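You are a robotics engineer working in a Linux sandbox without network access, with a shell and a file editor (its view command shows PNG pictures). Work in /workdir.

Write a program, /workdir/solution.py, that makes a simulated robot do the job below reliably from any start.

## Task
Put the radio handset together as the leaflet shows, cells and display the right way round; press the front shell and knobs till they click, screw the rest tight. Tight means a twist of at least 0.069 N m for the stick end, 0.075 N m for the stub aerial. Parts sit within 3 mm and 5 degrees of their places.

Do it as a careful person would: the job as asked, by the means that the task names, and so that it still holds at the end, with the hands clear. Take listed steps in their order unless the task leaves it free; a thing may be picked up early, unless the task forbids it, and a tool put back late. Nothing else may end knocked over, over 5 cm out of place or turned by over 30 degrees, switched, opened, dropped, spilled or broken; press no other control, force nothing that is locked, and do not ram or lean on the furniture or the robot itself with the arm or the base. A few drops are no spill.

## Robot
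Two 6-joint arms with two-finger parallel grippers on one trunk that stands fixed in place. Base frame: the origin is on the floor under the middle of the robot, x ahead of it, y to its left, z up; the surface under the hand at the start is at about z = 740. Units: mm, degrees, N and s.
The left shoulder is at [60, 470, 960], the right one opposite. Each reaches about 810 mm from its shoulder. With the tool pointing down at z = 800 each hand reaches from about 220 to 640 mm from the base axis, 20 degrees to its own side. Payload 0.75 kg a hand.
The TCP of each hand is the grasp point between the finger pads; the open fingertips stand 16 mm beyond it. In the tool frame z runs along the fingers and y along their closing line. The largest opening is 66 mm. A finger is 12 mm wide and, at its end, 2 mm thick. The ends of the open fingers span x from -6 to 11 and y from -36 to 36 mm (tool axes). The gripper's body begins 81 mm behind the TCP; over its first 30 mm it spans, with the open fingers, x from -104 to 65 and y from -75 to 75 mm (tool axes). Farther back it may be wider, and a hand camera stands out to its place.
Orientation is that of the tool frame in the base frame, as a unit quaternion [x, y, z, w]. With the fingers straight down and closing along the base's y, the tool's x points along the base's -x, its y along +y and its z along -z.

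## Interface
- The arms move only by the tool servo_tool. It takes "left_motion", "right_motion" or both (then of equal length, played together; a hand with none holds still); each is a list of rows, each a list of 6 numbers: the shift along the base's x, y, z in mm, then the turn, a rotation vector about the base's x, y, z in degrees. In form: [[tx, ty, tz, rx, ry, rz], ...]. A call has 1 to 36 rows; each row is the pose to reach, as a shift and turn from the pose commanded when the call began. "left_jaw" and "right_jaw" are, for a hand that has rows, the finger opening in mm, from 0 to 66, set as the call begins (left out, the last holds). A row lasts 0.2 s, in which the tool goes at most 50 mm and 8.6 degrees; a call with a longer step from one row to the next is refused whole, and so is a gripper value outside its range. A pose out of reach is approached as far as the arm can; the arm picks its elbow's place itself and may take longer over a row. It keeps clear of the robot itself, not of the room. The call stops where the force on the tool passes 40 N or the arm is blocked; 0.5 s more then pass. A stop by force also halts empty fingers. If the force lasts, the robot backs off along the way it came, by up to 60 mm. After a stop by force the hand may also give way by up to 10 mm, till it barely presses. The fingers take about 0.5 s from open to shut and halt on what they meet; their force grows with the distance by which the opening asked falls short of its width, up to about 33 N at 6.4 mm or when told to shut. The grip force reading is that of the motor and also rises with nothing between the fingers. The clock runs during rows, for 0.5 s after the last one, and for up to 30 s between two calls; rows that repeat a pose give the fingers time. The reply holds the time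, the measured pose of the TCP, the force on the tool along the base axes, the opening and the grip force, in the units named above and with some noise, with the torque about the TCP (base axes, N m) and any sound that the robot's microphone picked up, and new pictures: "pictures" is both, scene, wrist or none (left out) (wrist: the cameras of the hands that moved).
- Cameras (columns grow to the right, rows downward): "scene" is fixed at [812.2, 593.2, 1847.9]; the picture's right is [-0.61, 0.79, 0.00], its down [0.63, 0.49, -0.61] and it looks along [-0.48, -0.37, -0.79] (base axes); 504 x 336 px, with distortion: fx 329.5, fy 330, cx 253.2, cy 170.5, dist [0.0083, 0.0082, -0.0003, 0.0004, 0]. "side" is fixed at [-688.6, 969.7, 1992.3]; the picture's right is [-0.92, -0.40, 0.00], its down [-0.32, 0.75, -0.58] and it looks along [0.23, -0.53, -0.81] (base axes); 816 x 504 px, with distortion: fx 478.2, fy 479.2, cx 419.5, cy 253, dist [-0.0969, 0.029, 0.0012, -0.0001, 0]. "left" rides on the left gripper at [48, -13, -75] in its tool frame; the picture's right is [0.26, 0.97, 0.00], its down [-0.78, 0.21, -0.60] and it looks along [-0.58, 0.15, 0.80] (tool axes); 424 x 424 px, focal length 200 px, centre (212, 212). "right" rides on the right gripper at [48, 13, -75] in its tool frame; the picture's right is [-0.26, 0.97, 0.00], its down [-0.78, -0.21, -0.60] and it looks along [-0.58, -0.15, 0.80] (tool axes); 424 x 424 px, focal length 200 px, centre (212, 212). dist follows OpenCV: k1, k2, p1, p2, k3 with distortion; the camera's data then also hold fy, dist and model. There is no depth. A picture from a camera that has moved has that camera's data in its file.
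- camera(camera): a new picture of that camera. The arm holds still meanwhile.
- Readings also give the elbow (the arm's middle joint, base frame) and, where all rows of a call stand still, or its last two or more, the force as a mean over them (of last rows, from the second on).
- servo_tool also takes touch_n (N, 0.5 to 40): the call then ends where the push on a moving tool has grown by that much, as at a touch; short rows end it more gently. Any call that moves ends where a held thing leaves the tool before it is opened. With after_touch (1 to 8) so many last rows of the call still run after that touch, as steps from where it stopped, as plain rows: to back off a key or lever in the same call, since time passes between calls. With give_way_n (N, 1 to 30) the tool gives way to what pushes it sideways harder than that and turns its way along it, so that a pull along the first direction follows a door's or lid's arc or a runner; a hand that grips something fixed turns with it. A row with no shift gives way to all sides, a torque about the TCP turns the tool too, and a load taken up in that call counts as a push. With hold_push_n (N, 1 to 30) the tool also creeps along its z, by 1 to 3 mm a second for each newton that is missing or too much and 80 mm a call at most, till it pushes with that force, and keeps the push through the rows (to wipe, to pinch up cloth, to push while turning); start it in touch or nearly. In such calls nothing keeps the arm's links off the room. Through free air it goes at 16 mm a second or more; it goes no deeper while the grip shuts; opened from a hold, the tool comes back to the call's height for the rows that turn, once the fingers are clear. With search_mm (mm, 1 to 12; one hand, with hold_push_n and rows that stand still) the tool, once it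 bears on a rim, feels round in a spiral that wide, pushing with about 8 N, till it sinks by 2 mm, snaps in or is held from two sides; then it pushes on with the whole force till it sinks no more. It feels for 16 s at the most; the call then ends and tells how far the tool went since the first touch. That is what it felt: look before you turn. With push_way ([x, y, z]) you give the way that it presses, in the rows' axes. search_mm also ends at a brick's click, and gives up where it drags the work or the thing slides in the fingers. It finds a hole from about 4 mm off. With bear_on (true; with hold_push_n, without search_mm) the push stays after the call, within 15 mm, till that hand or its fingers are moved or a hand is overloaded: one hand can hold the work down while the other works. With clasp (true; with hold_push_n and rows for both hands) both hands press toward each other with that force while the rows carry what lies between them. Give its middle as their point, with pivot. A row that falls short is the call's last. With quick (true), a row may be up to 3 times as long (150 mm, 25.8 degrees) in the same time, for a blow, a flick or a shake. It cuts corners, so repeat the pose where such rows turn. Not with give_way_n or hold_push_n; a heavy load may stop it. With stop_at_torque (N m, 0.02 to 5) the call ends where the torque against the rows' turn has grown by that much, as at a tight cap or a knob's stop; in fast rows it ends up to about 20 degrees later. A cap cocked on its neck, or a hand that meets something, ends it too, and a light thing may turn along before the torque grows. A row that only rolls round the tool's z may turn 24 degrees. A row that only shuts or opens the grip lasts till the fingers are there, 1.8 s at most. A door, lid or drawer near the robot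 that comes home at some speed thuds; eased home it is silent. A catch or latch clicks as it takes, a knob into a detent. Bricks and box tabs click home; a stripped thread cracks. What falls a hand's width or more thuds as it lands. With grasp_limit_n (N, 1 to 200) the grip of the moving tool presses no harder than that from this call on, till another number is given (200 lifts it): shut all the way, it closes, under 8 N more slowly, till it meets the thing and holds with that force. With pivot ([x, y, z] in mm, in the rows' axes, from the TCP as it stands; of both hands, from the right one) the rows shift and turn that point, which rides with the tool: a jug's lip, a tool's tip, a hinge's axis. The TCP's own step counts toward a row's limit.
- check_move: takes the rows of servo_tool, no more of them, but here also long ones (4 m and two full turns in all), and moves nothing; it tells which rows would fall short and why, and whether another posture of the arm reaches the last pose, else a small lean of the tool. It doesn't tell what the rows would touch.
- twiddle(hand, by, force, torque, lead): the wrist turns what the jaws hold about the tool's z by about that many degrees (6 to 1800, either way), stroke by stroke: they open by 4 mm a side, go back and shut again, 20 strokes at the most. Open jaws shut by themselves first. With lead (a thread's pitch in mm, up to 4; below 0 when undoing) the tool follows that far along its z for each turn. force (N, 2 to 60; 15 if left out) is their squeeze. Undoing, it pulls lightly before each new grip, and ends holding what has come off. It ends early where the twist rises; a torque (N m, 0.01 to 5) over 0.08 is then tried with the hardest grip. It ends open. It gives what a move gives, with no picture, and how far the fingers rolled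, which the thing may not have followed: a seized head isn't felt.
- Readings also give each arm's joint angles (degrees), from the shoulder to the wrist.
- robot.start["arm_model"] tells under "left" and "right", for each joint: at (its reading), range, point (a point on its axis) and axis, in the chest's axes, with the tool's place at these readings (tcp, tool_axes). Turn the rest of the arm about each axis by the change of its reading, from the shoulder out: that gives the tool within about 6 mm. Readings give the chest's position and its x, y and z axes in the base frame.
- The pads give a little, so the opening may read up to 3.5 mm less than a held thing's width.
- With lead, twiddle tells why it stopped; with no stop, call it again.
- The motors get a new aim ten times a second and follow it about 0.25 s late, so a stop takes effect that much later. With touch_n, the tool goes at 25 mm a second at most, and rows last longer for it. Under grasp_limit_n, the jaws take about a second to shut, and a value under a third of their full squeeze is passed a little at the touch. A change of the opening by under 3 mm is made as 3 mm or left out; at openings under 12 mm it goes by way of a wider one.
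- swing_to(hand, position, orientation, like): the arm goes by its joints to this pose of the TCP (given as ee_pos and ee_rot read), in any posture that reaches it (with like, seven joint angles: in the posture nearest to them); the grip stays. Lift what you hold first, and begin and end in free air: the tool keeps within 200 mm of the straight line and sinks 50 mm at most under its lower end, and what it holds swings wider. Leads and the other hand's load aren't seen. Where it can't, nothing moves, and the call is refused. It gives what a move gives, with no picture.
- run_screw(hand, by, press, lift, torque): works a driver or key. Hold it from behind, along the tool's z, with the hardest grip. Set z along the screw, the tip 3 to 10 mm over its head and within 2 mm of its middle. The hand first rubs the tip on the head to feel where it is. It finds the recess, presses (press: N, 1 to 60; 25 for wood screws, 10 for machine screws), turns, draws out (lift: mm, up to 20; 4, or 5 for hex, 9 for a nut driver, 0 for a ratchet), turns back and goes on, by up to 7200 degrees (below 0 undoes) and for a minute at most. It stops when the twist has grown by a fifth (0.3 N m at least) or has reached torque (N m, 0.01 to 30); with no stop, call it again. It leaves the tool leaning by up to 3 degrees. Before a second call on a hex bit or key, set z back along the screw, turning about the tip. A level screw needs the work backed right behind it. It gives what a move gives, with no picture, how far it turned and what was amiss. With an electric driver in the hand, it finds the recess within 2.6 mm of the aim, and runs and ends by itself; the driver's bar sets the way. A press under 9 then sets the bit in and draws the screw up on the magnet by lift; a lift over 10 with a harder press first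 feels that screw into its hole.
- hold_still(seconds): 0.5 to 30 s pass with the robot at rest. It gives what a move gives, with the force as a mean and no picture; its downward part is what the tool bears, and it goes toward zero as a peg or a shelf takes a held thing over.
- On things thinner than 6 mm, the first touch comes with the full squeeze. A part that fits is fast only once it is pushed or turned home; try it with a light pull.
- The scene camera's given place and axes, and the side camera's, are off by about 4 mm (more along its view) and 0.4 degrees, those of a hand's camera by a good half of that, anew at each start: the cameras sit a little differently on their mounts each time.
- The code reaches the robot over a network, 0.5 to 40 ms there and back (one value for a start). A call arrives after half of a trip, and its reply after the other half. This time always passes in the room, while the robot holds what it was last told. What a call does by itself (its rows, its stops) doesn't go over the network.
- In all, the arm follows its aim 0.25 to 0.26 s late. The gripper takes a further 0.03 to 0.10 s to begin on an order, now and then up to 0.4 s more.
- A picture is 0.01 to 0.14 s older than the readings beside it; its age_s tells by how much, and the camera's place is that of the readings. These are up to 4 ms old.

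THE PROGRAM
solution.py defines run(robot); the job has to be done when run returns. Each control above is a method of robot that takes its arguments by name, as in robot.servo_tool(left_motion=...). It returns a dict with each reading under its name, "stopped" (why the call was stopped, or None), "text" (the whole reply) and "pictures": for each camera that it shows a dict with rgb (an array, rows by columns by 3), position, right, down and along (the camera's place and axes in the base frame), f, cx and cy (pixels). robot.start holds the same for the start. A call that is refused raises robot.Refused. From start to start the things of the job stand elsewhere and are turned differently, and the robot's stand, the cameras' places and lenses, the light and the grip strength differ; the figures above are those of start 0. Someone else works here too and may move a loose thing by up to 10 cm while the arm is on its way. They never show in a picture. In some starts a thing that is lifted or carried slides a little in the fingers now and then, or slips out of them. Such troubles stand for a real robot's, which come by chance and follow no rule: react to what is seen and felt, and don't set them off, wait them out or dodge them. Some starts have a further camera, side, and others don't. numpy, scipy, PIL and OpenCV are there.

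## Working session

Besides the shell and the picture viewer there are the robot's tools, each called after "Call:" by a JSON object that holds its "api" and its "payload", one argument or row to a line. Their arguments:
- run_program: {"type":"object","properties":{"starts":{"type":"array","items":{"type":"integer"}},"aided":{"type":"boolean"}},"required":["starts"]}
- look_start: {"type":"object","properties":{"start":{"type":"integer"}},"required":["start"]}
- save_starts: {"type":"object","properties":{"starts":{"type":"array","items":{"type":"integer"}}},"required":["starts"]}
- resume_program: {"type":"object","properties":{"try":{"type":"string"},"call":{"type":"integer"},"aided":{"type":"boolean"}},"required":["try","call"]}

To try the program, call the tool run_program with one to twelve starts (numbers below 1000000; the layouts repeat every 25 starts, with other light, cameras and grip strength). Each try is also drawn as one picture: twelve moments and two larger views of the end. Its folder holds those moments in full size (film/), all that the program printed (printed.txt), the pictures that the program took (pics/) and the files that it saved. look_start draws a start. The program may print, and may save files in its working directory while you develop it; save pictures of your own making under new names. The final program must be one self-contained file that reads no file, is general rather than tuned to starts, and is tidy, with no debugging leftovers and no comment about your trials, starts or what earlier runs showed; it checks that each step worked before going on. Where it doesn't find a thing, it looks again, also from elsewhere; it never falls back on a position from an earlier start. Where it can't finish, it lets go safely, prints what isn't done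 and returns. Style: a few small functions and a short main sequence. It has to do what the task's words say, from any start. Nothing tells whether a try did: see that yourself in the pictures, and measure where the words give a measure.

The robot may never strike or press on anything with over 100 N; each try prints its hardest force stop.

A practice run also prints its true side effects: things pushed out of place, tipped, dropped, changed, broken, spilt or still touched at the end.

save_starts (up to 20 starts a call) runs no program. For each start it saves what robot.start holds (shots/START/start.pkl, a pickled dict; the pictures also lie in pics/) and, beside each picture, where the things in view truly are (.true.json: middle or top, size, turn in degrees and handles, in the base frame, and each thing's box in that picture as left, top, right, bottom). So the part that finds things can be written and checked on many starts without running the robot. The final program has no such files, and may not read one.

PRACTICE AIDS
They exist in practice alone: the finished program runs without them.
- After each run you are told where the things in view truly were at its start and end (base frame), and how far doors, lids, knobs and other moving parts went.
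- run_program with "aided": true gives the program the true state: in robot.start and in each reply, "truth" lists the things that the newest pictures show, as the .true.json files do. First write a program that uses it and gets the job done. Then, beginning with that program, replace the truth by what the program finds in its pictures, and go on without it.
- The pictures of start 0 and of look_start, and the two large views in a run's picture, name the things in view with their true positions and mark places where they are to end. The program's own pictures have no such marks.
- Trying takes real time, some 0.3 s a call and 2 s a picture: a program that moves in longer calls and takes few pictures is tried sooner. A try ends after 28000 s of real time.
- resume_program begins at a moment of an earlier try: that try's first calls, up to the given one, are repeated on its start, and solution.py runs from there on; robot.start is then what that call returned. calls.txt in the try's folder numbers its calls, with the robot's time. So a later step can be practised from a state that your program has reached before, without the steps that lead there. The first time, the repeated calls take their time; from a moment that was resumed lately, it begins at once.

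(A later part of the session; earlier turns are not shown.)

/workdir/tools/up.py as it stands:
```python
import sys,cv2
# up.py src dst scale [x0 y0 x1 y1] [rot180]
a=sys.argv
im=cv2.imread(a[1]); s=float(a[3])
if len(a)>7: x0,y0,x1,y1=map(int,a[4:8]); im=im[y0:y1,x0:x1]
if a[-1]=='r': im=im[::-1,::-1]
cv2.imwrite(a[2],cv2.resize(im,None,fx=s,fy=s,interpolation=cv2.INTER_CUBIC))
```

Call:
{"api": "run_program", "payload": {
  "starts": [0],
  "aided": true
}}

```text
start 0: the program ran to its end; ended at 10 s after 11 calls; force stops 0; side effects: none; picture: runs/004_start0/film.png
truly, at the start (base frame, mm): handset cell middle [412.0, 392.0, 763.0], turned -80.0 degrees; handset cell middle [348.0, 268.0, 759.0], turned -20.0 degrees; radio module middle [419.0, -297.0, 749.0], turned 97.0 degrees; display unit middle [376.0, -15.0, 767.0], turned -57.0 degrees; toggle switch middle [335.0, 56.0, 764.0], turned 92.0 degrees; toggle switch middle [337.0, 131.0, 747.0], turned -147.0 degrees; toggle switch middle [347.0, -144.0, 764.0], turned 133.0 degrees; toggle switch middle [522.0, -153.0, 778.0], turned 70.0 degrees; potentiometer middle [386.0, 170.0, 774.0], turned 128.0 degrees; stick gimbal middle [654.0, -93.0, 779.0], turned 172.0 degrees; potentiometer middle [543.0, -83.0, 774.0], turned -120.0 degrees; stick gimbal middle [676.0, 103.0, 775.0], turned 45.0 degrees; trim knob middle [425.0, -95.0, 761.0], turned -6.0 degrees; stick end middle [369.0, -176.0, 761.0], turned -165.0 degrees; trim knob middle [411.0, -255.0, 747.0], turned -178.0 degrees; stick end middle [340.0, 179.0, 747.0], turned 165.0 degrees
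truly, at the end (base frame, mm): handset cell middle [412.0, 392.0, 763.0], turned -80.0 degrees; handset cell middle [348.0, 268.0, 759.0], turned -20.0 degrees; radio module middle [419.0, -297.0, 749.0], turned 97.0 degrees; display unit middle [376.0, -15.0, 767.0], turned -57.0 degrees; toggle switch middle [335.0, 56.0, 764.0], turned 92.0 degrees; toggle switch middle [337.0, 131.0, 747.0], turned -147.0 degrees; toggle switch middle [347.0, -144.0, 764.0], turned 133.0 degrees; toggle switch middle [522.0, -153.0, 778.0], turned 70.0 degrees; potentiometer middle [386.0, 170.0, 774.0], turned 128.0 degrees; stick gimbal middle [654.0, -93.0, 779.0], turned 172.0 degrees; potentiometer middle [543.0, -83.0, 774.0], turned -120.0 degrees; stick gimbal middle [676.0, 103.0, 775.0], turned 45.0 degrees; trim knob middle [425.0, -95.0, 761.0], turned -6.0 degrees; stick end middle [369.0, -176.0, 761.0], turned -165.0 degrees; trim knob middle [411.0, -255.0, 747.0], turned -178.0 degrees; stick end middle [340.0, 179.0, 747.0], turned 165.0 degrees
 can: row 1 (row 1: the arm is stretched; short by 28.0 mm and 6.0 degrees)
right joints allow a turn about the tool's z of: [120.0, -220.0]
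chest position: [-0.1, -0.1, 959.8]
chest axes: [[1.0, 0.0, 0.0], [0.0, 1.0, 0.0], [0.0, 0.0, 1.0]]
{'name': 'handset cell', 'centre': [412.0, 392.0, 763.0], 'size': [65.0, 18.0, 18.0], 'yaw': -80.0, 'tilt': 22, 'foot_top_z': [751.0, 775.0]}
{'name': 'handset cell', 'centre': [348.0, 268.0, 759.0], 'size': [65.0, 18.0, 18.0], 'yaw': -20.0, 'tilt': 21, 'foot_top_z': [739.0, 779.0]}
{'name': 'radio module', 'centre': [419.0, -297.0, 749.0], 'size': [32.0, 24.0, 19.0], 'yaw': 97.0, 'tilt': 0, 'foot_top_z': [740.0, 759.0]}
{'name': 'display unit', 'centre': [376.0, -15.0, 767.0], 'size': [40.0, 28.0, 27.0], 'yaw': -57.0, 'tilt': 0, 'foot_top_z': [754.0, 781.0]}
{'name': 'toggle switch', 'centre': [335.0, 56.0, 764.0], 'size': [14.0, 14.0, 47.0], 'yaw': 92.0, 'tilt': 0, 'foot_top_z': [740.0, 787.0]}
{'name': 'toggle switch', 'centre': [337.0, 131.0, 747.0], 'size': [14.0, 14.0, 47.0], 'yaw': -147.0, 'tilt': 90, 'foot_top_z': [740.0, 754.0]}
{'name': 'toggle switch', 'centre': [347.0, -144.0, 764.0], 'size': [14.0, 14.0, 47.0], 'yaw': 133.0, 'tilt': 0, 'foot_top_z': [740.0, 787.0]}
{'name': 'toggle switch', 'centre': [522.0, -153.0, 778.0], 'size': [14.0, 14.0, 47.0], 'yaw': 70.0, 'tilt': 0, 'foot_top_z': [754.0, 801.0]}
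{'name': 'potentiometer', 'centre': [386.0, 170.0, 774.0], 'size': [14.0, 14.0, 39.0], 'yaw': 128.0, 'tilt': 0, 'foot_top_z': [754.0, 793.0]}
{'name': 'stick gimbal', 'centre': [654.0, -93.0, 779.0], 'size': [50.0, 50.0, 49.0], 'yaw': 172.0, 'tilt': 0, 'foot_top_z': [754.0, 803.0]}
{'name': 'potentiometer', 'centre': [543.0, -83.0, 774.0], 'size': [14.0, 14.0, 39.0], 'yaw': -120.0, 'tilt': 0, 'foot_top_z': [754.0, 793.0]}
{'name': 'stick gimbal', 'centre': [676.0, 103.0, 775.0], 'size': [50.0, 50.0, 49.0], 'yaw': 45.0, 'tilt': 18, 'foot_top_z': [740.0, 809.0]}
{'name': 'trim knob', 'centre': [425.0, -95.0, 761.0], 'size': [16.0, 16.0, 14.0], 'yaw': -6.0, 'tilt': 0, 'foot_top_z': [754.0, 768.0]}
{'name': 'stick end', 'centre': [369.0, -176.0, 761.0], 'size': [14.0, 14.0, 18.0], 'yaw': -165.0, 'tilt': 90, 'foot_top_z': [753.0, 769.0]}
{'name': 'trim knob', 'centre': [411.0, -255.0, 747.0], 'size': [16.0, 16.0, 14.0], 'yaw': -178.0, 'tilt': 0, 'foot_top_z': [740.0, 754.0]}
{'name': 'stick end', 'centre': [340.0, 179.0, 747.0], 'size': [14.0, 14.0, 18.0], 'yaw': 165.0, 'tilt': 90, 'foot_top_z': [739.0, 755.0]}
```

```bash
cd /workdir; ls -R runs/004_start0 | head -50; grep -v "^{'name" runs/004_start0/printed.txt | cut -c1-220; cat runs/004_start0/calls.txt | cut -c1-200
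```

```text
runs/004_start0:
calls.txt
film
film.png
log.pkl
pics
printed.txt
solution.py

runs/004_start0/film:
00_0s.png
01_0s.png
02_0s.png
03_6s.png
04_6s.png
05_6s.png
06_6s.png
07_6s.png
08_6s.png
09_10s.png
10_10s.png
11_10s.png

runs/004_start0/pics:
000_left.json
000_left.png
000_right.json
000_right.png
000_scene.json
000_scene.png
000_side.json
000_side.png
002_right.json
002_right.png
003_right.json
003_right.png
004_right.json
004_right.png
005_right.json
005_right.png
006_right.json
006_right.png
008_right.json
008_right.png
009_right.json
009_right.png
010_right.json
010_right.png
011_right.json
011_right.png
/workdir/runs/004_start0 ['.link', 'solution.py', 'printed.txt', 'pics'] True
left 3 err [ 2.5 -1.1 -1.5] [-0.1  1.  -0.1] [3.4, -0.4, 1.4] None 0.67
right 8 err [-141.9  -26.8   -3.7] [-0.4 13.9  0.1] [-2.4, -3.6, -0.8] None 0.87
right 9 err [-232.6   50.7   20.5] [ 0.5 12.8  0.2] [0.2, -0.2, 1.6] None 0.64
right 9 err [-251.1  -30.1   39.8] [ 0.4 12.8  0.3] [-0.7, -0.4, 0.2] None 0.59
right 9 err [-230.2 -109.6   19.2] [ 0.5 12.7  0.2] [-0.9, 0.4, 1.0] None 0.58
right 10 err [-266.7   28.7   96.5] [0.6 2.7 0.2] [-0.7, -0.1, 0.0] None 0.63
right 10 err [-265.1  -91.    94.6] [0.6 2.7 0.2] [-0.4, -0.6, 0.9] None 0.65
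right 5 err [-65.2 -81.2  94. ] [ 0.6 -7.3  0.1] [-0.9, 0.2, 1.7] None 0.62
right 6 err [-64.2 -80.6 135.1] [-0.1 -6.9  0.2] [-1.5, -2.0, -0.7] None 0.71
right 6 err [-64.  -80.5  86. ] [  0.1 -37.1   0.2] [-1.3, -0.8, 0.9] None 0.62
right 6 err [-64.  -80.5 135.9] [  0.2 -37.    0.2] [-1.4, -1.6, 0.4] None 0.56
time_s: 9.6
left_ee_pos: [331.8, 449.3, 1028.3]
left_ee_rot: [0.0, 1.0, -0.002, -0.009]
left_contact_force: [1.4, -0.7, 1.2]
left_wrist_torque: [-0.01, 0.04, 0.01]
left_gripper_width: 66.0
left_gripper_force: 0.1
left_joint angles: [4.2, -15.3, 0.0, 112.4, 0.2, 83.9, 4.1]
left_elbow: [38.1, 472.1, 1265.0]
right_ee_pos: [436.0, -30.5, 985.9]
right_ee_rot: [-0.002, 0.998, 0.001, 0.061]
right_contact_force: [-1.4, -1.6, 0.4]
right_wrist_torque: [-0.03, -0.02, 0.0]
right_gripper_width: 66.0
right_gripper_force: 0.0
right_joint angles: [51.3, 56.0, 0.0, 13.3, -5.5, 106.2, 49.3]
right_elbow: [236.0, -250.0, 1078.0]
right hand out of reach, approached as far as the arm can: row 1 (row 1: the arm is stretched; short by 28.0 mm and 6.0 degrees)
right joints allow a turn about the tool's z of: [120.0, -220.0]
chest position: [-0.1, -0.1, 959.8]
chest axes: [[1.0, 0.0, 0.0], [0.0, 1.0, 0.0], [0.0, 0.0, 1.0]]
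1 1.4 s servo_tool
2 2.6 s servo_tool
3 3.3 s servo_tool
4 4.1 s servo_tool
5 4.8 s servo_tool
6 5.6 s servo_tool
7 6.4 s servo_tool
8 7.1 s servo_tool
9 8.1 s servo_tool
10 8.8 s servo_tool
11 9.6 s servo_tool
```

```bash
cd /workdir; cat > tools/stat2.py <<'E'
import json,sys,glob,pickle,collections,os
import numpy as np
for s in sorted(map(int,os.listdir('shots'))):
    seen={}
    for f in sorted(glob.glob(f'shots/{s}/pics/*.true.json')):
        for t in json.load(open(f))['things']:
            if 'shell' in t['name'] or 'aerial' in t['name'] or not any(k in t['name'] for k in ['cell','radio','display','toggle','potent','stick','trim']): seen[(t['name'],tuple(t.get('centre',t.get('top',[0]))))]=t
    for k,t in seen.items():
        c=t['centre']
        print(s,s%25,t['name'],c,t['size'],t['yaw'],t['tilt'],t['foot_top_z'],'dL %.0f dR %.0f'%(np.hypot(c[0]-60,c[1]-470),np.hypot(c[0]-60,c[1]+470)))
E
python3 tools/stat2.py; python3 - <<'E'
import cv2,numpy as np
ims=[cv2.imread(f'/workdir/shots/{s}/pics/000_{c}.png') for s in (5,12,13,14) for c in ('left','right')]
cv2.imwrite('/workdir/v/a.png',np.vstack([np.hstack(ims[i*4:i*4+4]) for i in range(2)]))
E
```

```text
2 2 handset front shell [537.0, 335.0, 773.0] [180.0, 140.0, 38.0] 103.0 0 [754.0, 792.0] dL 496 dR 936
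2 2 stub aerial [495.0, -210.0, 794.0] [15.0, 15.0, 81.0] -90.0 0 [754.0, 835.0] dL 807 dR 507
7 7 handset front shell [505.0, 202.0, 773.0] [180.0, 140.0, 38.0] -90.0 0 [754.0, 792.0] dL 519 dR 806
7 7 stub aerial [495.0, -310.0, 794.0] [15.0, 15.0, 81.0] -90.0 0 [754.0, 835.0] dL 893 dR 463
9 9 handset front shell [574.0, 232.0, 773.0] [180.0, 140.0, 38.0] 90.0 0 [754.0, 792.0] dL 566 dR 870
9 9 stub aerial [595.0, -360.0, 794.0] [15.0, 15.0, 81.0] -90.0 0 [754.0, 835.0] dL 987 dR 546
17 17 handset front shell [505.0, 302.0, 773.0] [180.0, 140.0, 38.0] -90.0 0 [754.0, 792.0] dL 476 dR 891
17 17 stub aerial [495.0, -210.0, 794.0] [15.0, 15.0, 81.0] -90.0 0 [754.0, 835.0] dL 807 dR 507
24 24 handset front shell [605.0, 302.0, 773.0] [180.0, 140.0, 38.0] -90.0 0 [754.0, 792.0] dL 570 dR 945
24 24 stub aerial [595.0, -210.0, 794.0] [15.0, 15.0, 81.0] -90.0 0 [754.0, 835.0] dL 865 dR 595
26 1 handset front shell [586.0, 324.0, 773.0] [180.0, 140.0, 38.0] -85.0 0 [754.0, 792.0] dL 546 dR 952
26 1 stub aerial [595.0, -260.0, 794.0] [15.0, 15.0, 81.0] -90.0 0 [754.0, 835.0] dL 905 dR 575
26 1 handset back shell [572.0, 30.0, 771.0] [180.0, 165.0, 35.0] -90.0 0 [754.0, 789.0] dL 675 dR 716
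```

View /workdir/v/a.png

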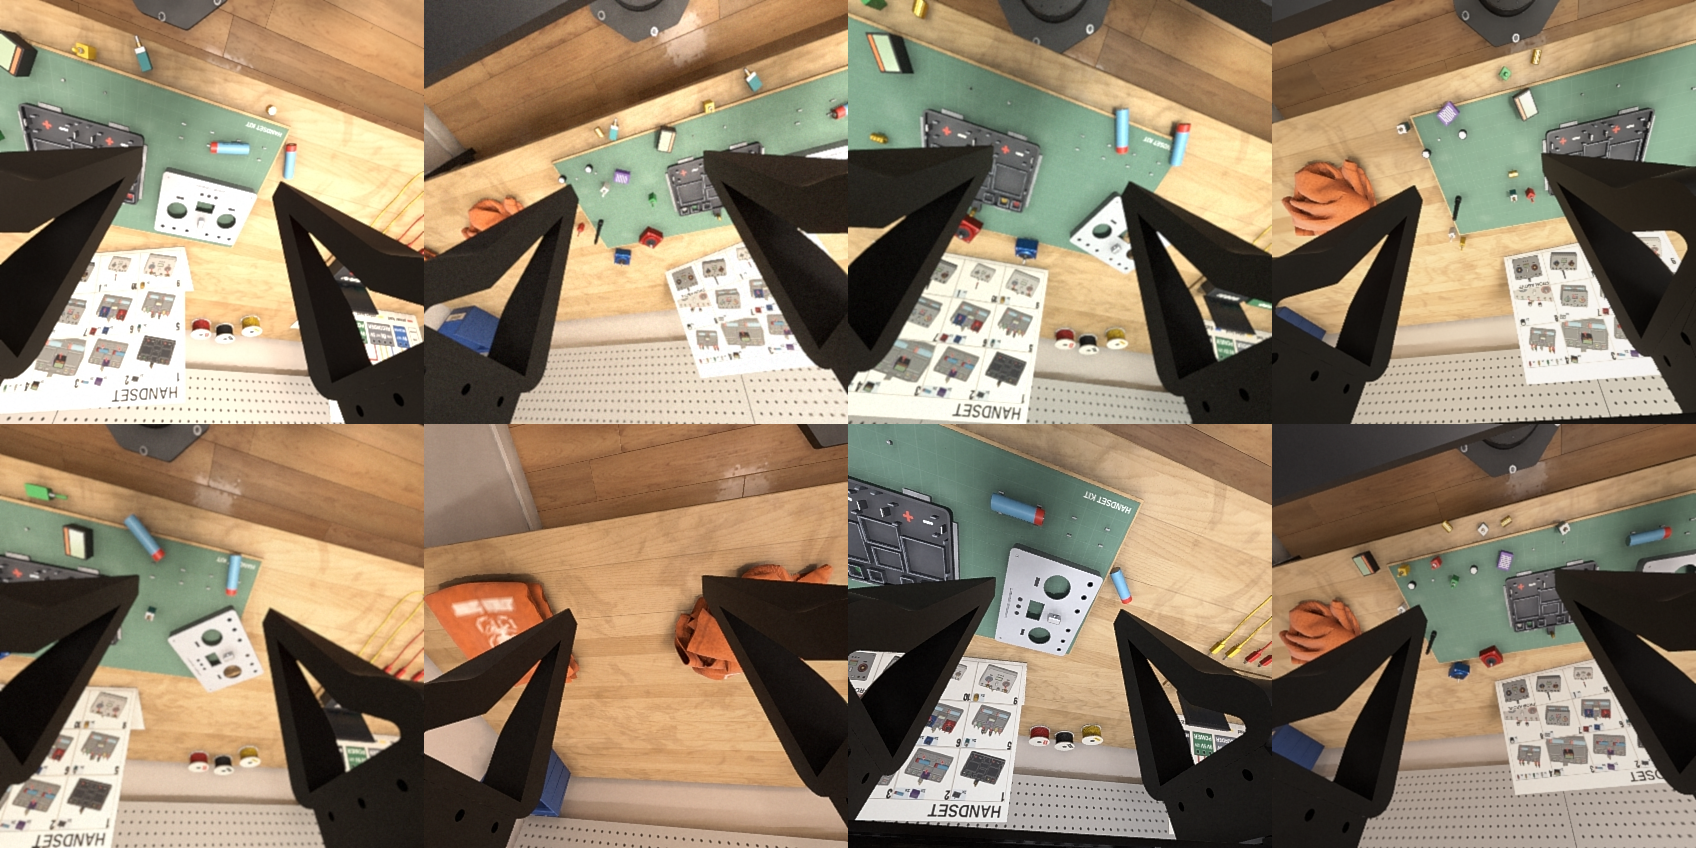

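```bash
cd /workdir; cat > tools/dev.py <<'E'
import numpy as np, os, sys, time, pickle
from scipy.spatial.transform import Rotation as Rot
DOWN=np.diag([-1.,1,-1])
def rv(v): return Rot.from_rotvec(np.asarray(v,float),degrees=True).as_matrix()
def Rz(a): return rv([0,0,a])
def Ry(a): return rv([0,a,0])
def Rx(a): return rv([a,0,0])
SH={'left':np.array([60.,470,960]),'right':np.array([60.,-470,960])}
SG={'left':-1,'right':1}
L1,L2,L3,OFF=305.9,300.,199.8,11.31
def fk(h,q):
    s=SG[h]; q1,q2,_,q4,q5,q6,q7=q
    A=Rz(s*q1); e=SH[h]+A@Ry(q2+OFF)@[0,0,L1]; B=A@Ry(q2+q4); w=e+B@[0,0,L2]
    R=B@Rz(s*q5)@Ry(q6)@Rz(s*q7)
    return w+R@[0,0,L3],R
def ik(h,p,R):
    s=SG[h]; w=np.asarray(p)-R[:,2]*L3-SH[h]; d=np.linalg.norm(w)
    if d>604: return None
    az=np.degrees(np.arctan2(w[1],w[0])); pol=np.degrees(np.arccos(w[2]/d))
    a=np.degrees(np.arccos((L1**2+d*d-L2**2)/(2*L1*d))); b=np.degrees(np.arccos((L2**2+d*d-L1**2)/(2*L2*d)))
    q2=pol-a-OFF; q4=pol+b-q2
    M=(Rz(az)@Ry(q2+q4)).T@R
    q5,q6,q7=Rot.from_matrix(M).as_euler('ZYZ',degrees=True)
    return np.array([s*az,q2,0,q4,s*q5,q6,s*q7])
def tool(az,tilt,roll=0):
    """fingers lean by tilt towards azimuth az; roll 0: camera underneath"""
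    return Rz(az)@Ry(-tilt)@DOWN@Rz(roll)
def azim(h,p): return np.degrees(np.arctan2(p[1]-SH[h][1],p[0]-SH[h][0]))
class B:
    def __init__(s,robot): s.r=robot; s.last=robot.start; s.log=[]
    def pose(s,h): return np.array(s.last[h+'_ee_pos']),Rot.from_quat(s.last[h+'_ee_rot']).as_matrix()
    def go(s,h,p,R,pic=None,jaw=None,v=30,w=7,**k):
        q=ik(h,p,R)
        if q is None: print('NO IK',h,p); return
        p0,R0=s.pose(h); d=np.array(p)-p0; wv=Rot.from_matrix(R@R0.T).as_rotvec(degrees=True)
        n=int(max(1,np.ceil(np.linalg.norm(d)/v),np.ceil(np.linalg.norm(wv)/w)))
        rows=[[*map(float,d*(i+1)/n),*map(float,wv*(i+1)/n)] for i in range(n)]
        rows+=[rows[-1]]
        if pic: k['pictures']=pic
        if jaw is not None: k[h+'_jaw']=jaw
        s.last=s.r.servo_tool(**{h+'_motion':rows},**k)
        s.rep(h,p,R)
    def rep(s,h,p,R):
        p1,R1=s.pose(h)
        print(len(s.log)+1,h,np.round(p),'err',(p1-p).round(1),Rot.from_matrix(R1@R.T).as_rotvec(degrees=True).round(1),s.last[h+'_contact_force'],s.last[h+'_gripper_width'],s.last['stopped'])
        s.log.append(s.last)
    def swing(s,h,p,R,pic=False):
        q=ik(h,p,R)
        if q is None: print('NO IK',h,p); return
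        s.last=s.r.swing_to(hand=h,position=list(map(float,p)),orientation=list(map(float,Rot.from_matrix(R).as_quat())),like=list(map(float,q)))
        s.rep(h,p,R)
    def save(s): pickle.dump(s.log,open('log.pkl','wb'))
E
python3 - <<'E'
import sys; sys.path.insert(0,'/workdir/tools')
from dev import *
L=pickle.load(open('/workdir/runs/004_start0/log.pkl','rb'))
print(L[-1].keys())
for r in L[::3]:
  for h in SH:
    q=r[h+'_joint angles']; p,R=fk(h,q); Rm=Rot.from_quat(r[h+'_ee_rot']).as_matrix()
    print((p-r[h+'_ee_pos']).round(1),Rot.from_matrix(R@Rm.T).as_rotvec(degrees=True).round(2), r[h+'_ee_rot'], q, ik(h,r[h+'_ee_pos'],Rm))
E
cat > solution.py <<'E'
import sys; sys.path.insert(0,'/workdir/tools')
from dev import *
def run(robot):
    b=B(robot)
    b.go('right',[330,-350,1000],DOWN)
    h='left'
    for p,tilt in [([430,130,900],0),([430,100,850],5),([470,60,850],20),([600,200,930],20),([660,170,900],30),([700,130,900],45)]:
        b.go(h,p,tool(azim(h,p),tilt),'wrist')
    b.go(h,[450,150,950],tool(azim(h,[450,150,950]),10))
    for p,tilt in [([490,40,880],30),([470,30,830],30),([510,40,830],35),([450,80,830],25),([470,-10,830],35)]:
        R=tool(azim(h,p),tilt,-160)
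        if p[2]==880: b.swing(h,p,R)
        b.go(h,p,R,'wrist')
    b.save()
E
```

```text
dict_keys(['stopped', 'text', 'time_s', 'left_ee_pos', 'left_ee_rot', 'left_contact_force', 'left_wrist_torque', 'left_gripper_width', 'left_gripper_force', 'left_joint angles', 'left_elbow', 'right_ee_pos', 'right_ee_rot', 'right_contact_force', 'right_wrist_torque', 'right_gripper_width', 'right_gripper_force', 'right_joint angles', 'right_elbow', 'right hand out of reach, approached as far as the arm can', "right joints allow a turn about the tool's z of", 'chest position', 'chest axes', 'truth', 'pictures'])
[ 0.2 -0.1  0.4] [-0.01 -0.02  0.04] [0.001, 1.0, -0.001, -0.009] [4.3, -15.2, 0.0, 112.2, 0.2, 84.0, 4.2] [  4.28849126 -15.21783998   0.         112.28725739   0.19142213
  83.95064987   4.15203214]
[-0.2  0.3 -0.2] [-0.09 -0.01  0.09] [-0.001, 1.0, -0.005, -0.004] [55.9, 36.0, 0.0, 49.0, 0.0, 95.8, 55.7] [5.58425492e+01 3.58716026e+01 0.00000000e+00 4.91813583e+01
 5.71455614e-02 9.56785631e+01 5.57332491e+01]
[0.5 0.2 0. ] [-0.01 -0.02 -0.08] [0.0, 1.0, -0.001, -0.009] [4.2, -15.2, 0.0, 112.3, 0.2, 83.9, 4.1] [  4.25108299 -15.27272847   0.         112.3767665    0.19179058
  83.91596396   4.22905806]
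[-0.1  0.3 -0.3] [ 0.01  0.05 -0.03] [-0.002, 0.998, 0.004, 0.063] [51.9, 54.8, 0.0, 12.9, -5.6, 107.4, 49.8] None
[0.1 0.1 0.1] [-0.01 -0.02 -0.08] [0.0, 1.0, -0.001, -0.009] [4.2, -15.3, 0.0, 112.4, 0.2, 83.9, 4.1] [  4.23348076 -15.30954253   0.         112.43020084   0.19148136
  83.89940219   4.21143626]
[-0.1  0.1 -0.4] [-0.08 -0.04  0.13] [-0.001, 0.998, 0.005, 0.064] [51.4, 56.1, 0.0, 11.4, -5.7, 107.4, 49.2] None
[0.3 0.  0. ] [-0.01 -0.02 -0.08] [0.0, 1.0, -0.001, -0.009] [4.2, -15.3, 0.0, 112.4, 0.2, 83.9, 4.1] [  4.21585217 -15.35108263   0.         112.4495017    0.19115781
  83.92169972   4.19391872]
[ 0.4 -0.1 -0.3] [ 0.01  0.08 -0.05] [-0.002, 0.998, 0.0, 0.062] [51.3, 56.2, 0.0, 12.9, -5.7, 106.4, 49.3] None
```

Call:
{"api": "run_program", "payload": {
  "starts": [0]
}}

```text
start 0: the program ran to its end; ended at 25 s after 14 calls; force stops 0; side effects: none; picture: runs/005_start0/film.png
truly, at the start (base frame, mm): handset cell middle [412.0, 392.0, 763.0], turned -80.0 degrees; handset cell middle [348.0, 268.0, 759.0], turned -20.0 degrees; radio module middle [419.0, -297.0, 749.0], turned 97.0 degrees; display unit middle [376.0, -15.0, 767.0], turned -57.0 degrees; toggle switch middle [335.0, 56.0, 764.0], turned 92.0 degrees; toggle switch middle [337.0, 131.0, 747.0], turned -147.0 degrees; toggle switch middle [347.0, -144.0, 764.0], turned 133.0 degrees; toggle switch middle [522.0, -153.0, 778.0], turned 70.0 degrees; potentiometer middle [386.0, 170.0, 774.0], turned 128.0 degrees; stick gimbal middle [654.0, -93.0, 779.0], turned 172.0 degrees; potentiometer middle [543.0, -83.0, 774.0], turned -120.0 degrees; stick gimbal middle [676.0, 103.0, 775.0], turned 45.0 degrees; trim knob middle [425.0, -95.0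, 761.0], turned -6.0 degrees; stick end middle [369.0, -176.0, 761.0], turned -165.0 degrees; trim knob middle [411.0, -255.0, 747.0], turned -178.0 degrees; stick end middle [340.0, 179.0, 747.0], turned 165.0 degrees
truly, at the end (base frame, mm): handset cell middle [412.0, 392.0, 763.0], turned -80.0 degrees; handset cell middle [348.0, 268.0, 759.0], turned -20.0 degrees; radio module middle [419.0, -297.0, 749.0], turned 97.0 degrees; display unit middle [376.0, -15.0, 767.0], turned -57.0 degrees; toggle switch middle [335.0, 56.0, 764.0], turned 92.0 degrees; toggle switch middle [337.0, 131.0, 747.0], turned -147.0 degrees; toggle switch middle [347.0, -144.0, 764.0], turned 133.0 degrees; toggle switch middle [522.0, -153.0, 778.0], turned 70.0 degrees; potentiometer middle [386.0, 170.0, 774.0], turned 128.0 degrees; stick gimbal middle [654.0, -93.0, 779.0], turned 172.0 degrees; potentiometer middle [543.0, -83.0, 774.0], turned -120.0 degrees; stick gimbal middle [676.0, 103.0, 775.0], turned 45.0 degrees; trim knob middle [425.0, -95.0, 761.0], turned -6.0 degrees; stick end middle [369.0, -176.0, 761.0], turned -165.0 degrees; trim knob middle [411.0, -255.0, 747.0], turned -178.0 degrees; stick end middle [340.0, 179.0, 747.0], turned 165.0 degrees
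1 right [ 330 -350 1000] err [1.  1.6 4.2] [ 0.6  0.5 -0.1] [3.4, 0.8, 1.8] 66.0 None
2 left [430 130 900] err [ 0.5  3.1 -5.5] [-0.2  0.4  0.6] [-3.9, 3.6, -0.8] 66.0 None
3 left [430 100 850] err [-0.3 -1.7  4.7] [-0.3 -0.1 -0.3] [1.4, -2.4, 1.0] 66.0 None
4 left [470  60 850] err [-3.4  3.2 -4.6] [ 1.   0.4 -0.2] [-3.8, 3.4, 0.4] 66.0 None
5 left [600 200 930] err [ 0.2 -4.5 -2.4] [-0.3 -0.2 -0.2] [-5.6, 3.9, -1.1] 66.0 None
6 left [660 170 900] err [-1.6  0.8 -1.7] [-0.   0.4  0.1] [-7.2, 3.3, -0.7] 66.0 None
7 left [700 130 900] err [ 1.8  1.7 -0.6] [ 0.3 -0.1  0.3] [-6.8, 3.5, 0.8] 66.0 None
8 left [450 150 950] err [ 5.7 -1.6 -7.3] [0.  0.4 0.3] [3.9, -2.7, -1.0] 66.0 None
9 left [490  40 880] err [-2.   4.7 -9. ] [ 1.1  1.  -0. ] [-3.1, 2.5, 0.5] 66.0 None
10 left [490  40 880] err [-1.6 -0.8 -4.9] [0.4 0.3 0.1] [-3.5, 3.1, 0.2] 66.0 None
11 left [470  30 830] err [ 3.7 -2.   9.6] [-0.8 -0.6  0.2] [1.1, -0.9, 1.4] 66.0 None
12 left [510  40 830] err [-6.8  1.  -6. ] [ 0.6  0.6 -0.4] [-3.7, 2.3, 1.1] 66.0 None
13 left [450  80 830] err [  4.6   1.1 -14. ] [0.3 0.3 0.3] [3.5, -3.6, -2.8] 66.0 None
14 left [470 -10 830] err [-1.8  2.2 12.5] [-0.3 -0.4  0. ] [-2.7, 4.6, 1.5] 66.0 None
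```

```bash
cd /workdir; cat > tools/mont.py <<'E'
import sys,cv2,numpy as np
# mont.py out cols scale files...   (suffix :r rotates 180)
a=sys.argv; cols=int(a[2]); s=float(a[3]); ims=[]
for f in a[4:]:
    r=f.endswith(':r'); f=f[:-2] if r else f
    im=cv2.imread(f); im=im[::-1,::-1] if r else im
    im=cv2.resize(im,None,fx=s,fy=s,interpolation=cv2.INTER_CUBIC if s>1 else cv2.INTER_AREA)
    cv2.putText(im,f.split('/')[-1][:-4],(2,12),0,.45,(0,255,255),1); ims.append(im)
H=max(i.shape[0] for i in ims);W=max(i.shape[1] for i in ims)
ims=[cv2.copyMakeBorder(i,0,H-i.shape[0],0,W-i.shape[1],0) for i in ims]
while len(ims)%cols: ims.append(ims[0]*0)
cv2.imwrite(a[1],np.vstack([np.hstack(ims[i:i+cols]) for i in range(0,len(ims),cols)]))
E
P=runs/005_start0/pics; python3 tools/mont.py v/a.png 4 1 $P/00[2-9]_left.png $P/01*_left.png
```

```text
(no output)
```

View /workdir/v/a.png

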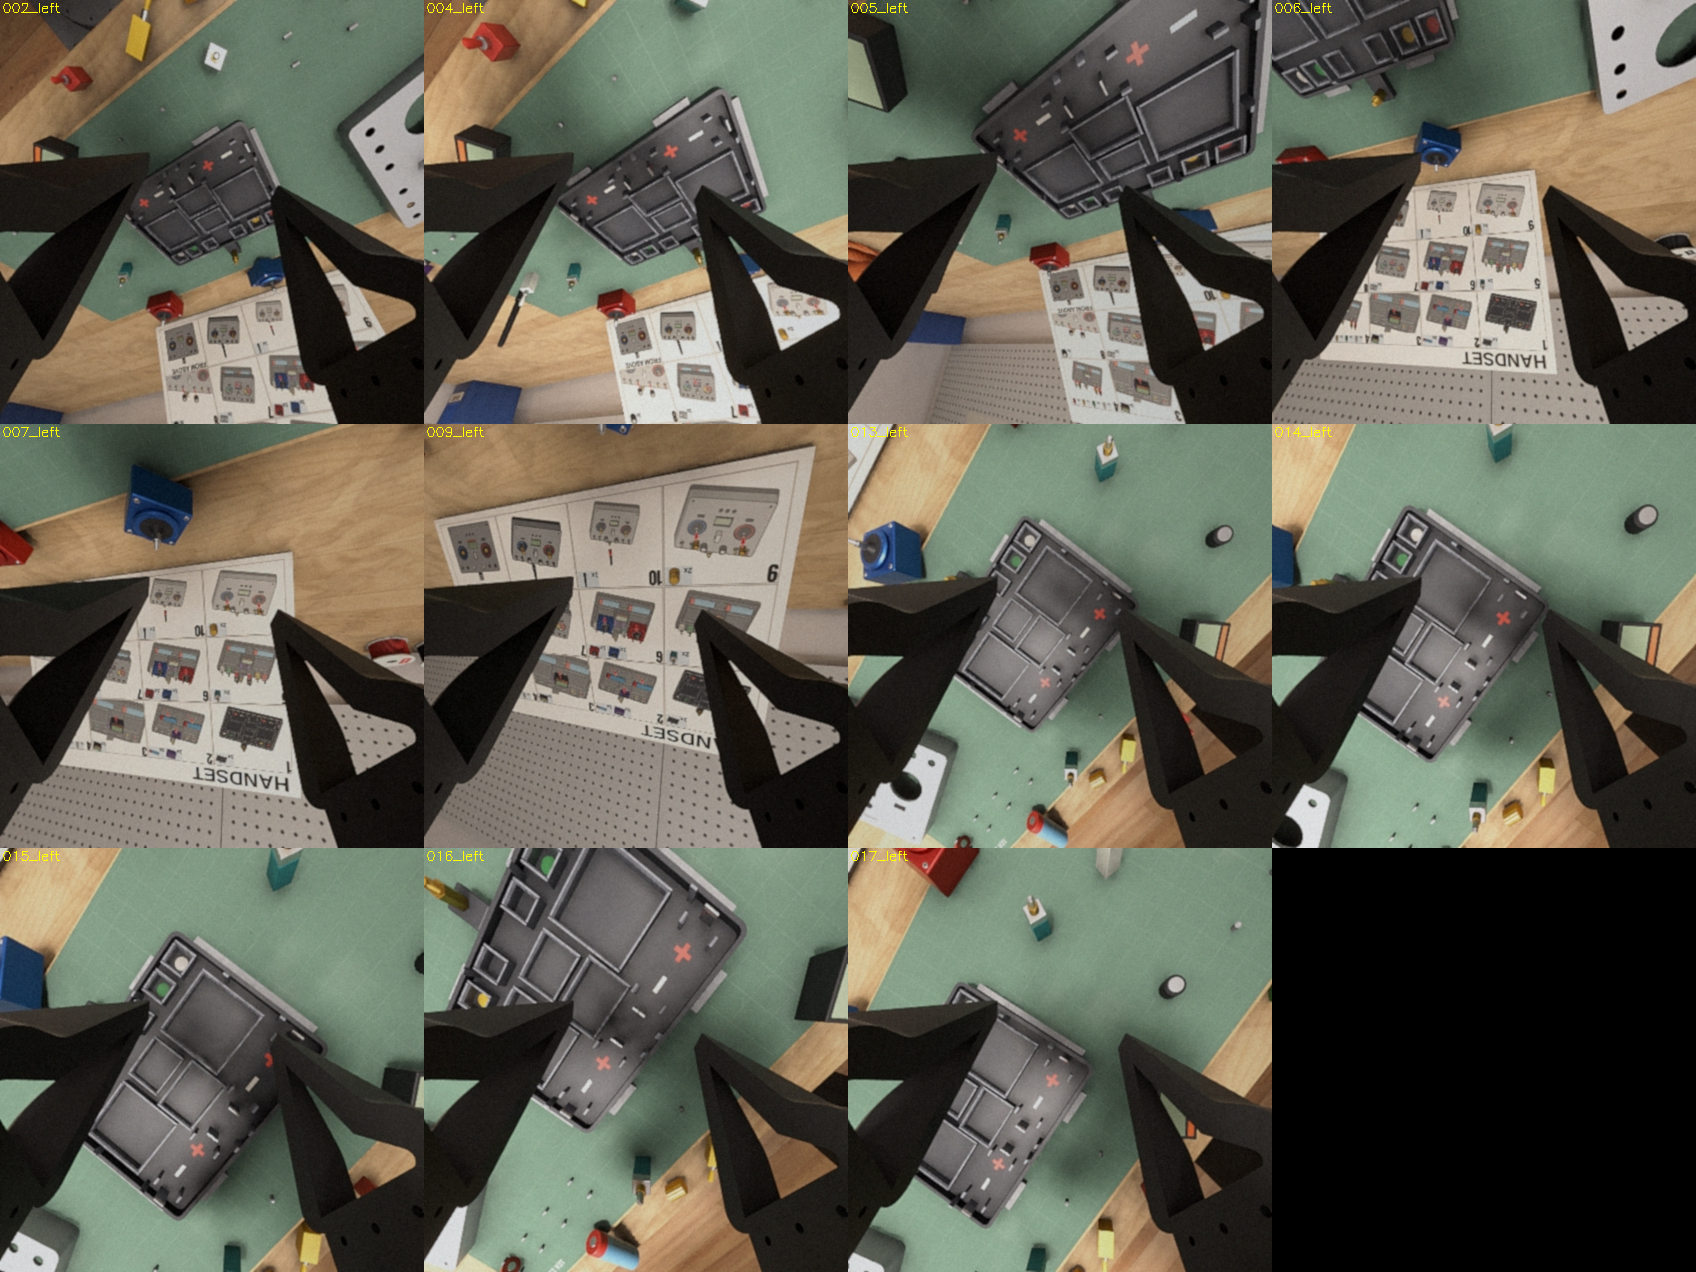

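```bash
cd /workdir; P=runs/005_start0/pics; python3 tools/mont.py v/a.png 2 2.2 $P/016_left.png $P/005_left.png; python3 tools/up.py $P/009_left.png v/b.png 3.2 0 10 424 340 r
```

```text
(no output)
```

View /workdir/v/a.png

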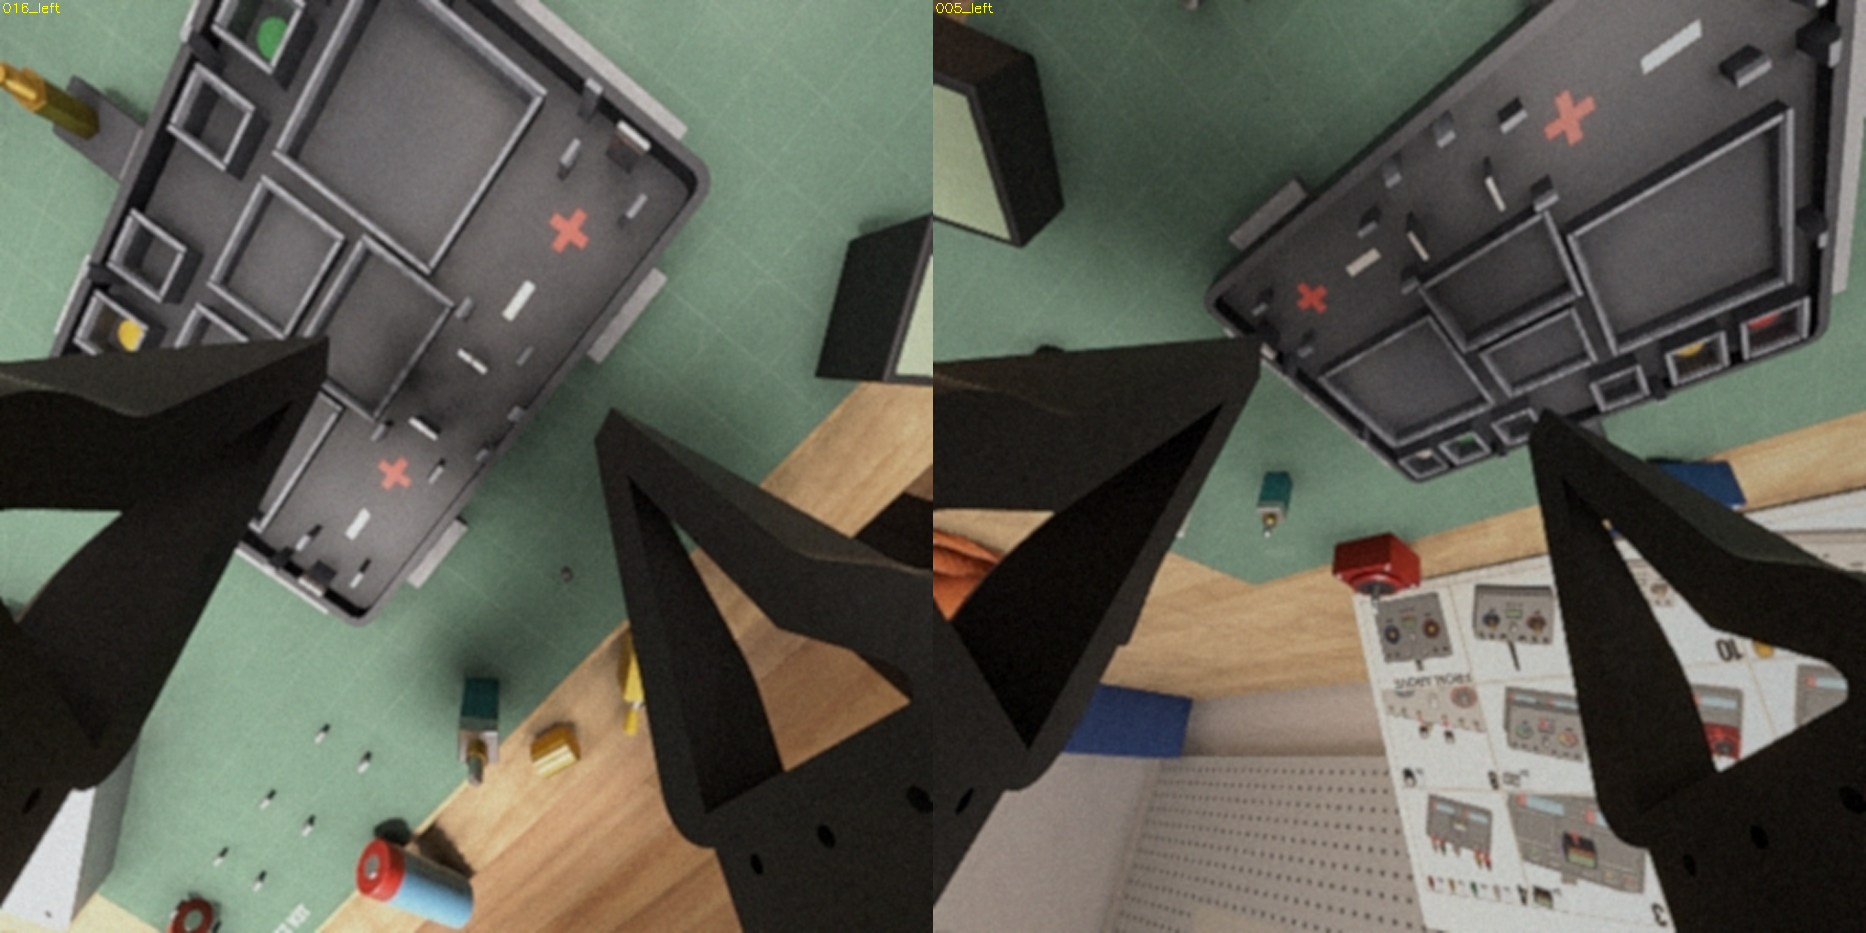

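View /workdir/v/b.png

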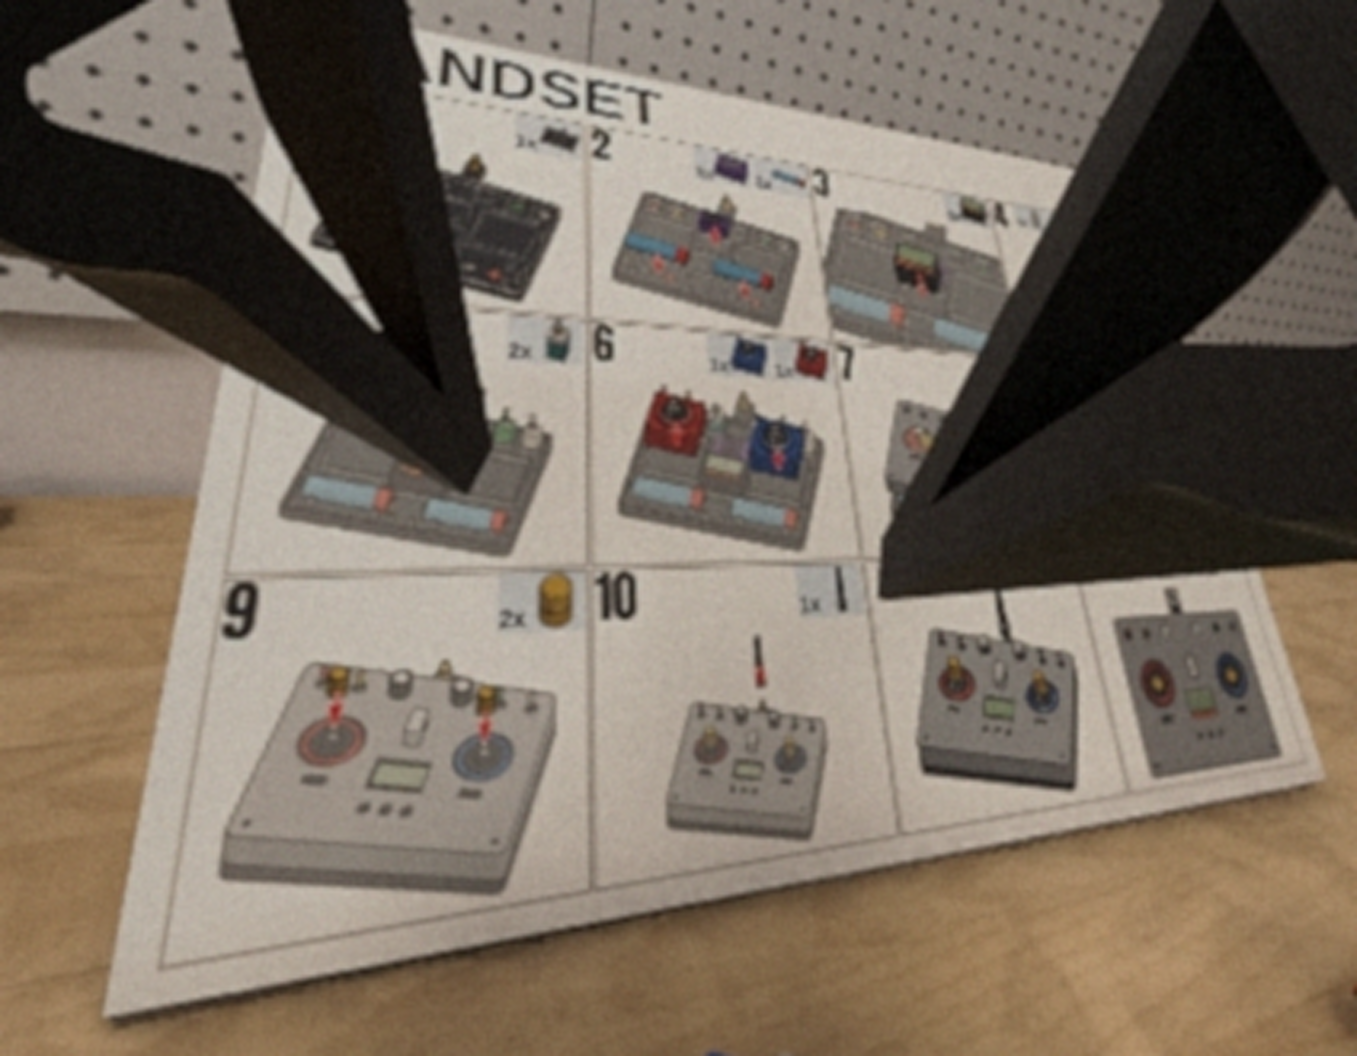

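```bash
cd /workdir; cat > tools/ortho.py <<'E'
import sys,pickle,cv2,numpy as np
def proj(c,P):
    d=P-c['position']; x=d@c['right'];y=d@c['down'];z=d@c['along']
    x=x/z;y=y/z
    if 'dist' in c:
        k1,k2,p1,p2,k3=c['dist']; r=x*x+y*y; f=1+k1*r+k2*r*r+k3*r**3
        x,y=x*f+2*p1*x*y+p2*(r+2*x*x),y*f+p1*(r+2*y*y)+2*p2*x*y
    return c['f']*x+c['cx']-.5,c.get('fy',c['f'])*y+c['cy']-.5,z
def ortho(c,x0,x1,y0,y1,s,z=750):
    X,Y=np.meshgrid(np.arange(x1,x0,-s),np.arange(y1,y0,-s),indexing='ij')
    u,v,d=proj(c,np.dstack([X,Y,X*0+z]))
    u[d<0]=-9
    return cv2.remap(c['rgb'],u.astype('f4'),v.astype('f4'),cv2.INTER_LINEAR)
if __name__=='__main__':
    ims=[]
    for s in range(25):
        st=pickle.load(open(f'shots/{s}/start.pkl','rb'))['pictures']
        c=min([st[k] for k in ('scene','side') if k in st],key=lambda c:np.linalg.norm(c['position']-np.array([900,0,750]))/c['f'])
        im=ortho(c,200,900,-900,900,4.).copy()
        for y in (-470,470): cv2.circle(im,(int((900-y)/4),int((900-60)/4)),150,(0,0,255),1)
        cv2.putText(im,str(s),(2,14),0,.5,(255,255,0),2); ims.append(im[...,::-1])
    ims+=[ims[0]*0]*3
    cv2.imwrite('v/a.png',np.vstack([np.hstack(ims[i:i+4]) for i in range(0,28,4)]))
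    for s in range(27):
        st=pickle.load(open(f'shots/{s}/start.pkl','rb'))['pictures']
        o=[]
        for h in ('left','right'):
            g=st[h]['rgb'].mean(2).astype('f4'); a=np.hypot(cv2.Sobel(g,-1,1,0),cv2.Sobel(g,-1,0,1)); b=cv2.GaussianBlur(g,(0,0),2); b=np.hypot(cv2.Sobel(b,-1,1,0),cv2.Sobel(b,-1,0,1))
            o.append('%.2f %s f%.1f'%(np.percentile(a,99.5)/np.percentile(b,99.5),st[h]['rgb'].shape[:2],st[h]['f']))
        print(s,o,end=' | ' if s%2 else '\n')
E
python3 tools/ortho.py
```

```text
0 ['2.11 (424, 424) f200.4', '3.60 (424, 424) f200.4']
1 ['2.39 (424, 424) f200.4', '2.03 (424, 424) f200.4'] | 2 ['3.32 (424, 424) f200.4', '1.97 (424, 424) f200.4']
3 ['2.33 (424, 424) f200.4', '2.74 (424, 424) f200.4'] | 4 ['1.90 (424, 424) f200.4', '2.07 (424, 424) f200.4']
5 ['2.38 (424, 424) f200.4', '2.17 (424, 424) f200.4'] | 6 ['3.16 (424, 424) f200.4', '2.88 (424, 424) f200.4']
7 ['1.97 (424, 424) f200.4', '2.89 (424, 424) f200.4'] | 8 ['2.12 (424, 424) f200.4', '2.29 (424, 424) f200.4']
9 ['2.29 (424, 424) f200.4', '2.42 (424, 424) f200.4'] | 10 ['3.08 (424, 424) f200.4', '2.27 (424, 424) f200.4']
11 ['2.24 (424, 424) f200.4', '2.67 (424, 424) f200.4'] | 12 ['2.13 (424, 424) f200.4', '2.36 (424, 424) f200.4']
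13 ['1.97 (424, 424) f200.4', '2.42 (424, 424) f200.4'] | 14 ['2.89 (424, 424) f200.4', '2.41 (424, 424) f200.4']
15 ['2.61 (424, 424) f200.4', '3.36 (424, 424) f200.4'] | 16 ['1.99 (424, 424) f200.4', '2.80 (424, 424) f200.4']
17 ['2.31 (424, 424) f200.4', '1.95 (424, 424) f200.4'] | 18 ['2.44 (424, 424) f200.4', '2.51 (424, 424) f200.4']
19 ['2.30 (424, 424) f200.4', '2.68 (424, 424) f200.4'] | 20 ['2.09 (424, 424) f200.4', '2.64 (424, 424) f200.4']
21 ['2.69 (424, 424) f200.4', '2.21 (424, 424) f200.4'] | 22 ['2.50 (424, 424) f200.4', '2.18 (424, 424) f200.4']
23 ['3.35 (424, 424) f200.4', '3.09 (424, 424) f200.4'] | 24 ['2.41 (424, 424) f200.4', '1.86 (424, 424) f200.4']
25 ['2.59 (424, 424) f200.4', '2.27 (424, 424) f200.4'] | 26 ['3.17 (424, 424) f200.4', '2.27 (424, 424) f200.4']
```

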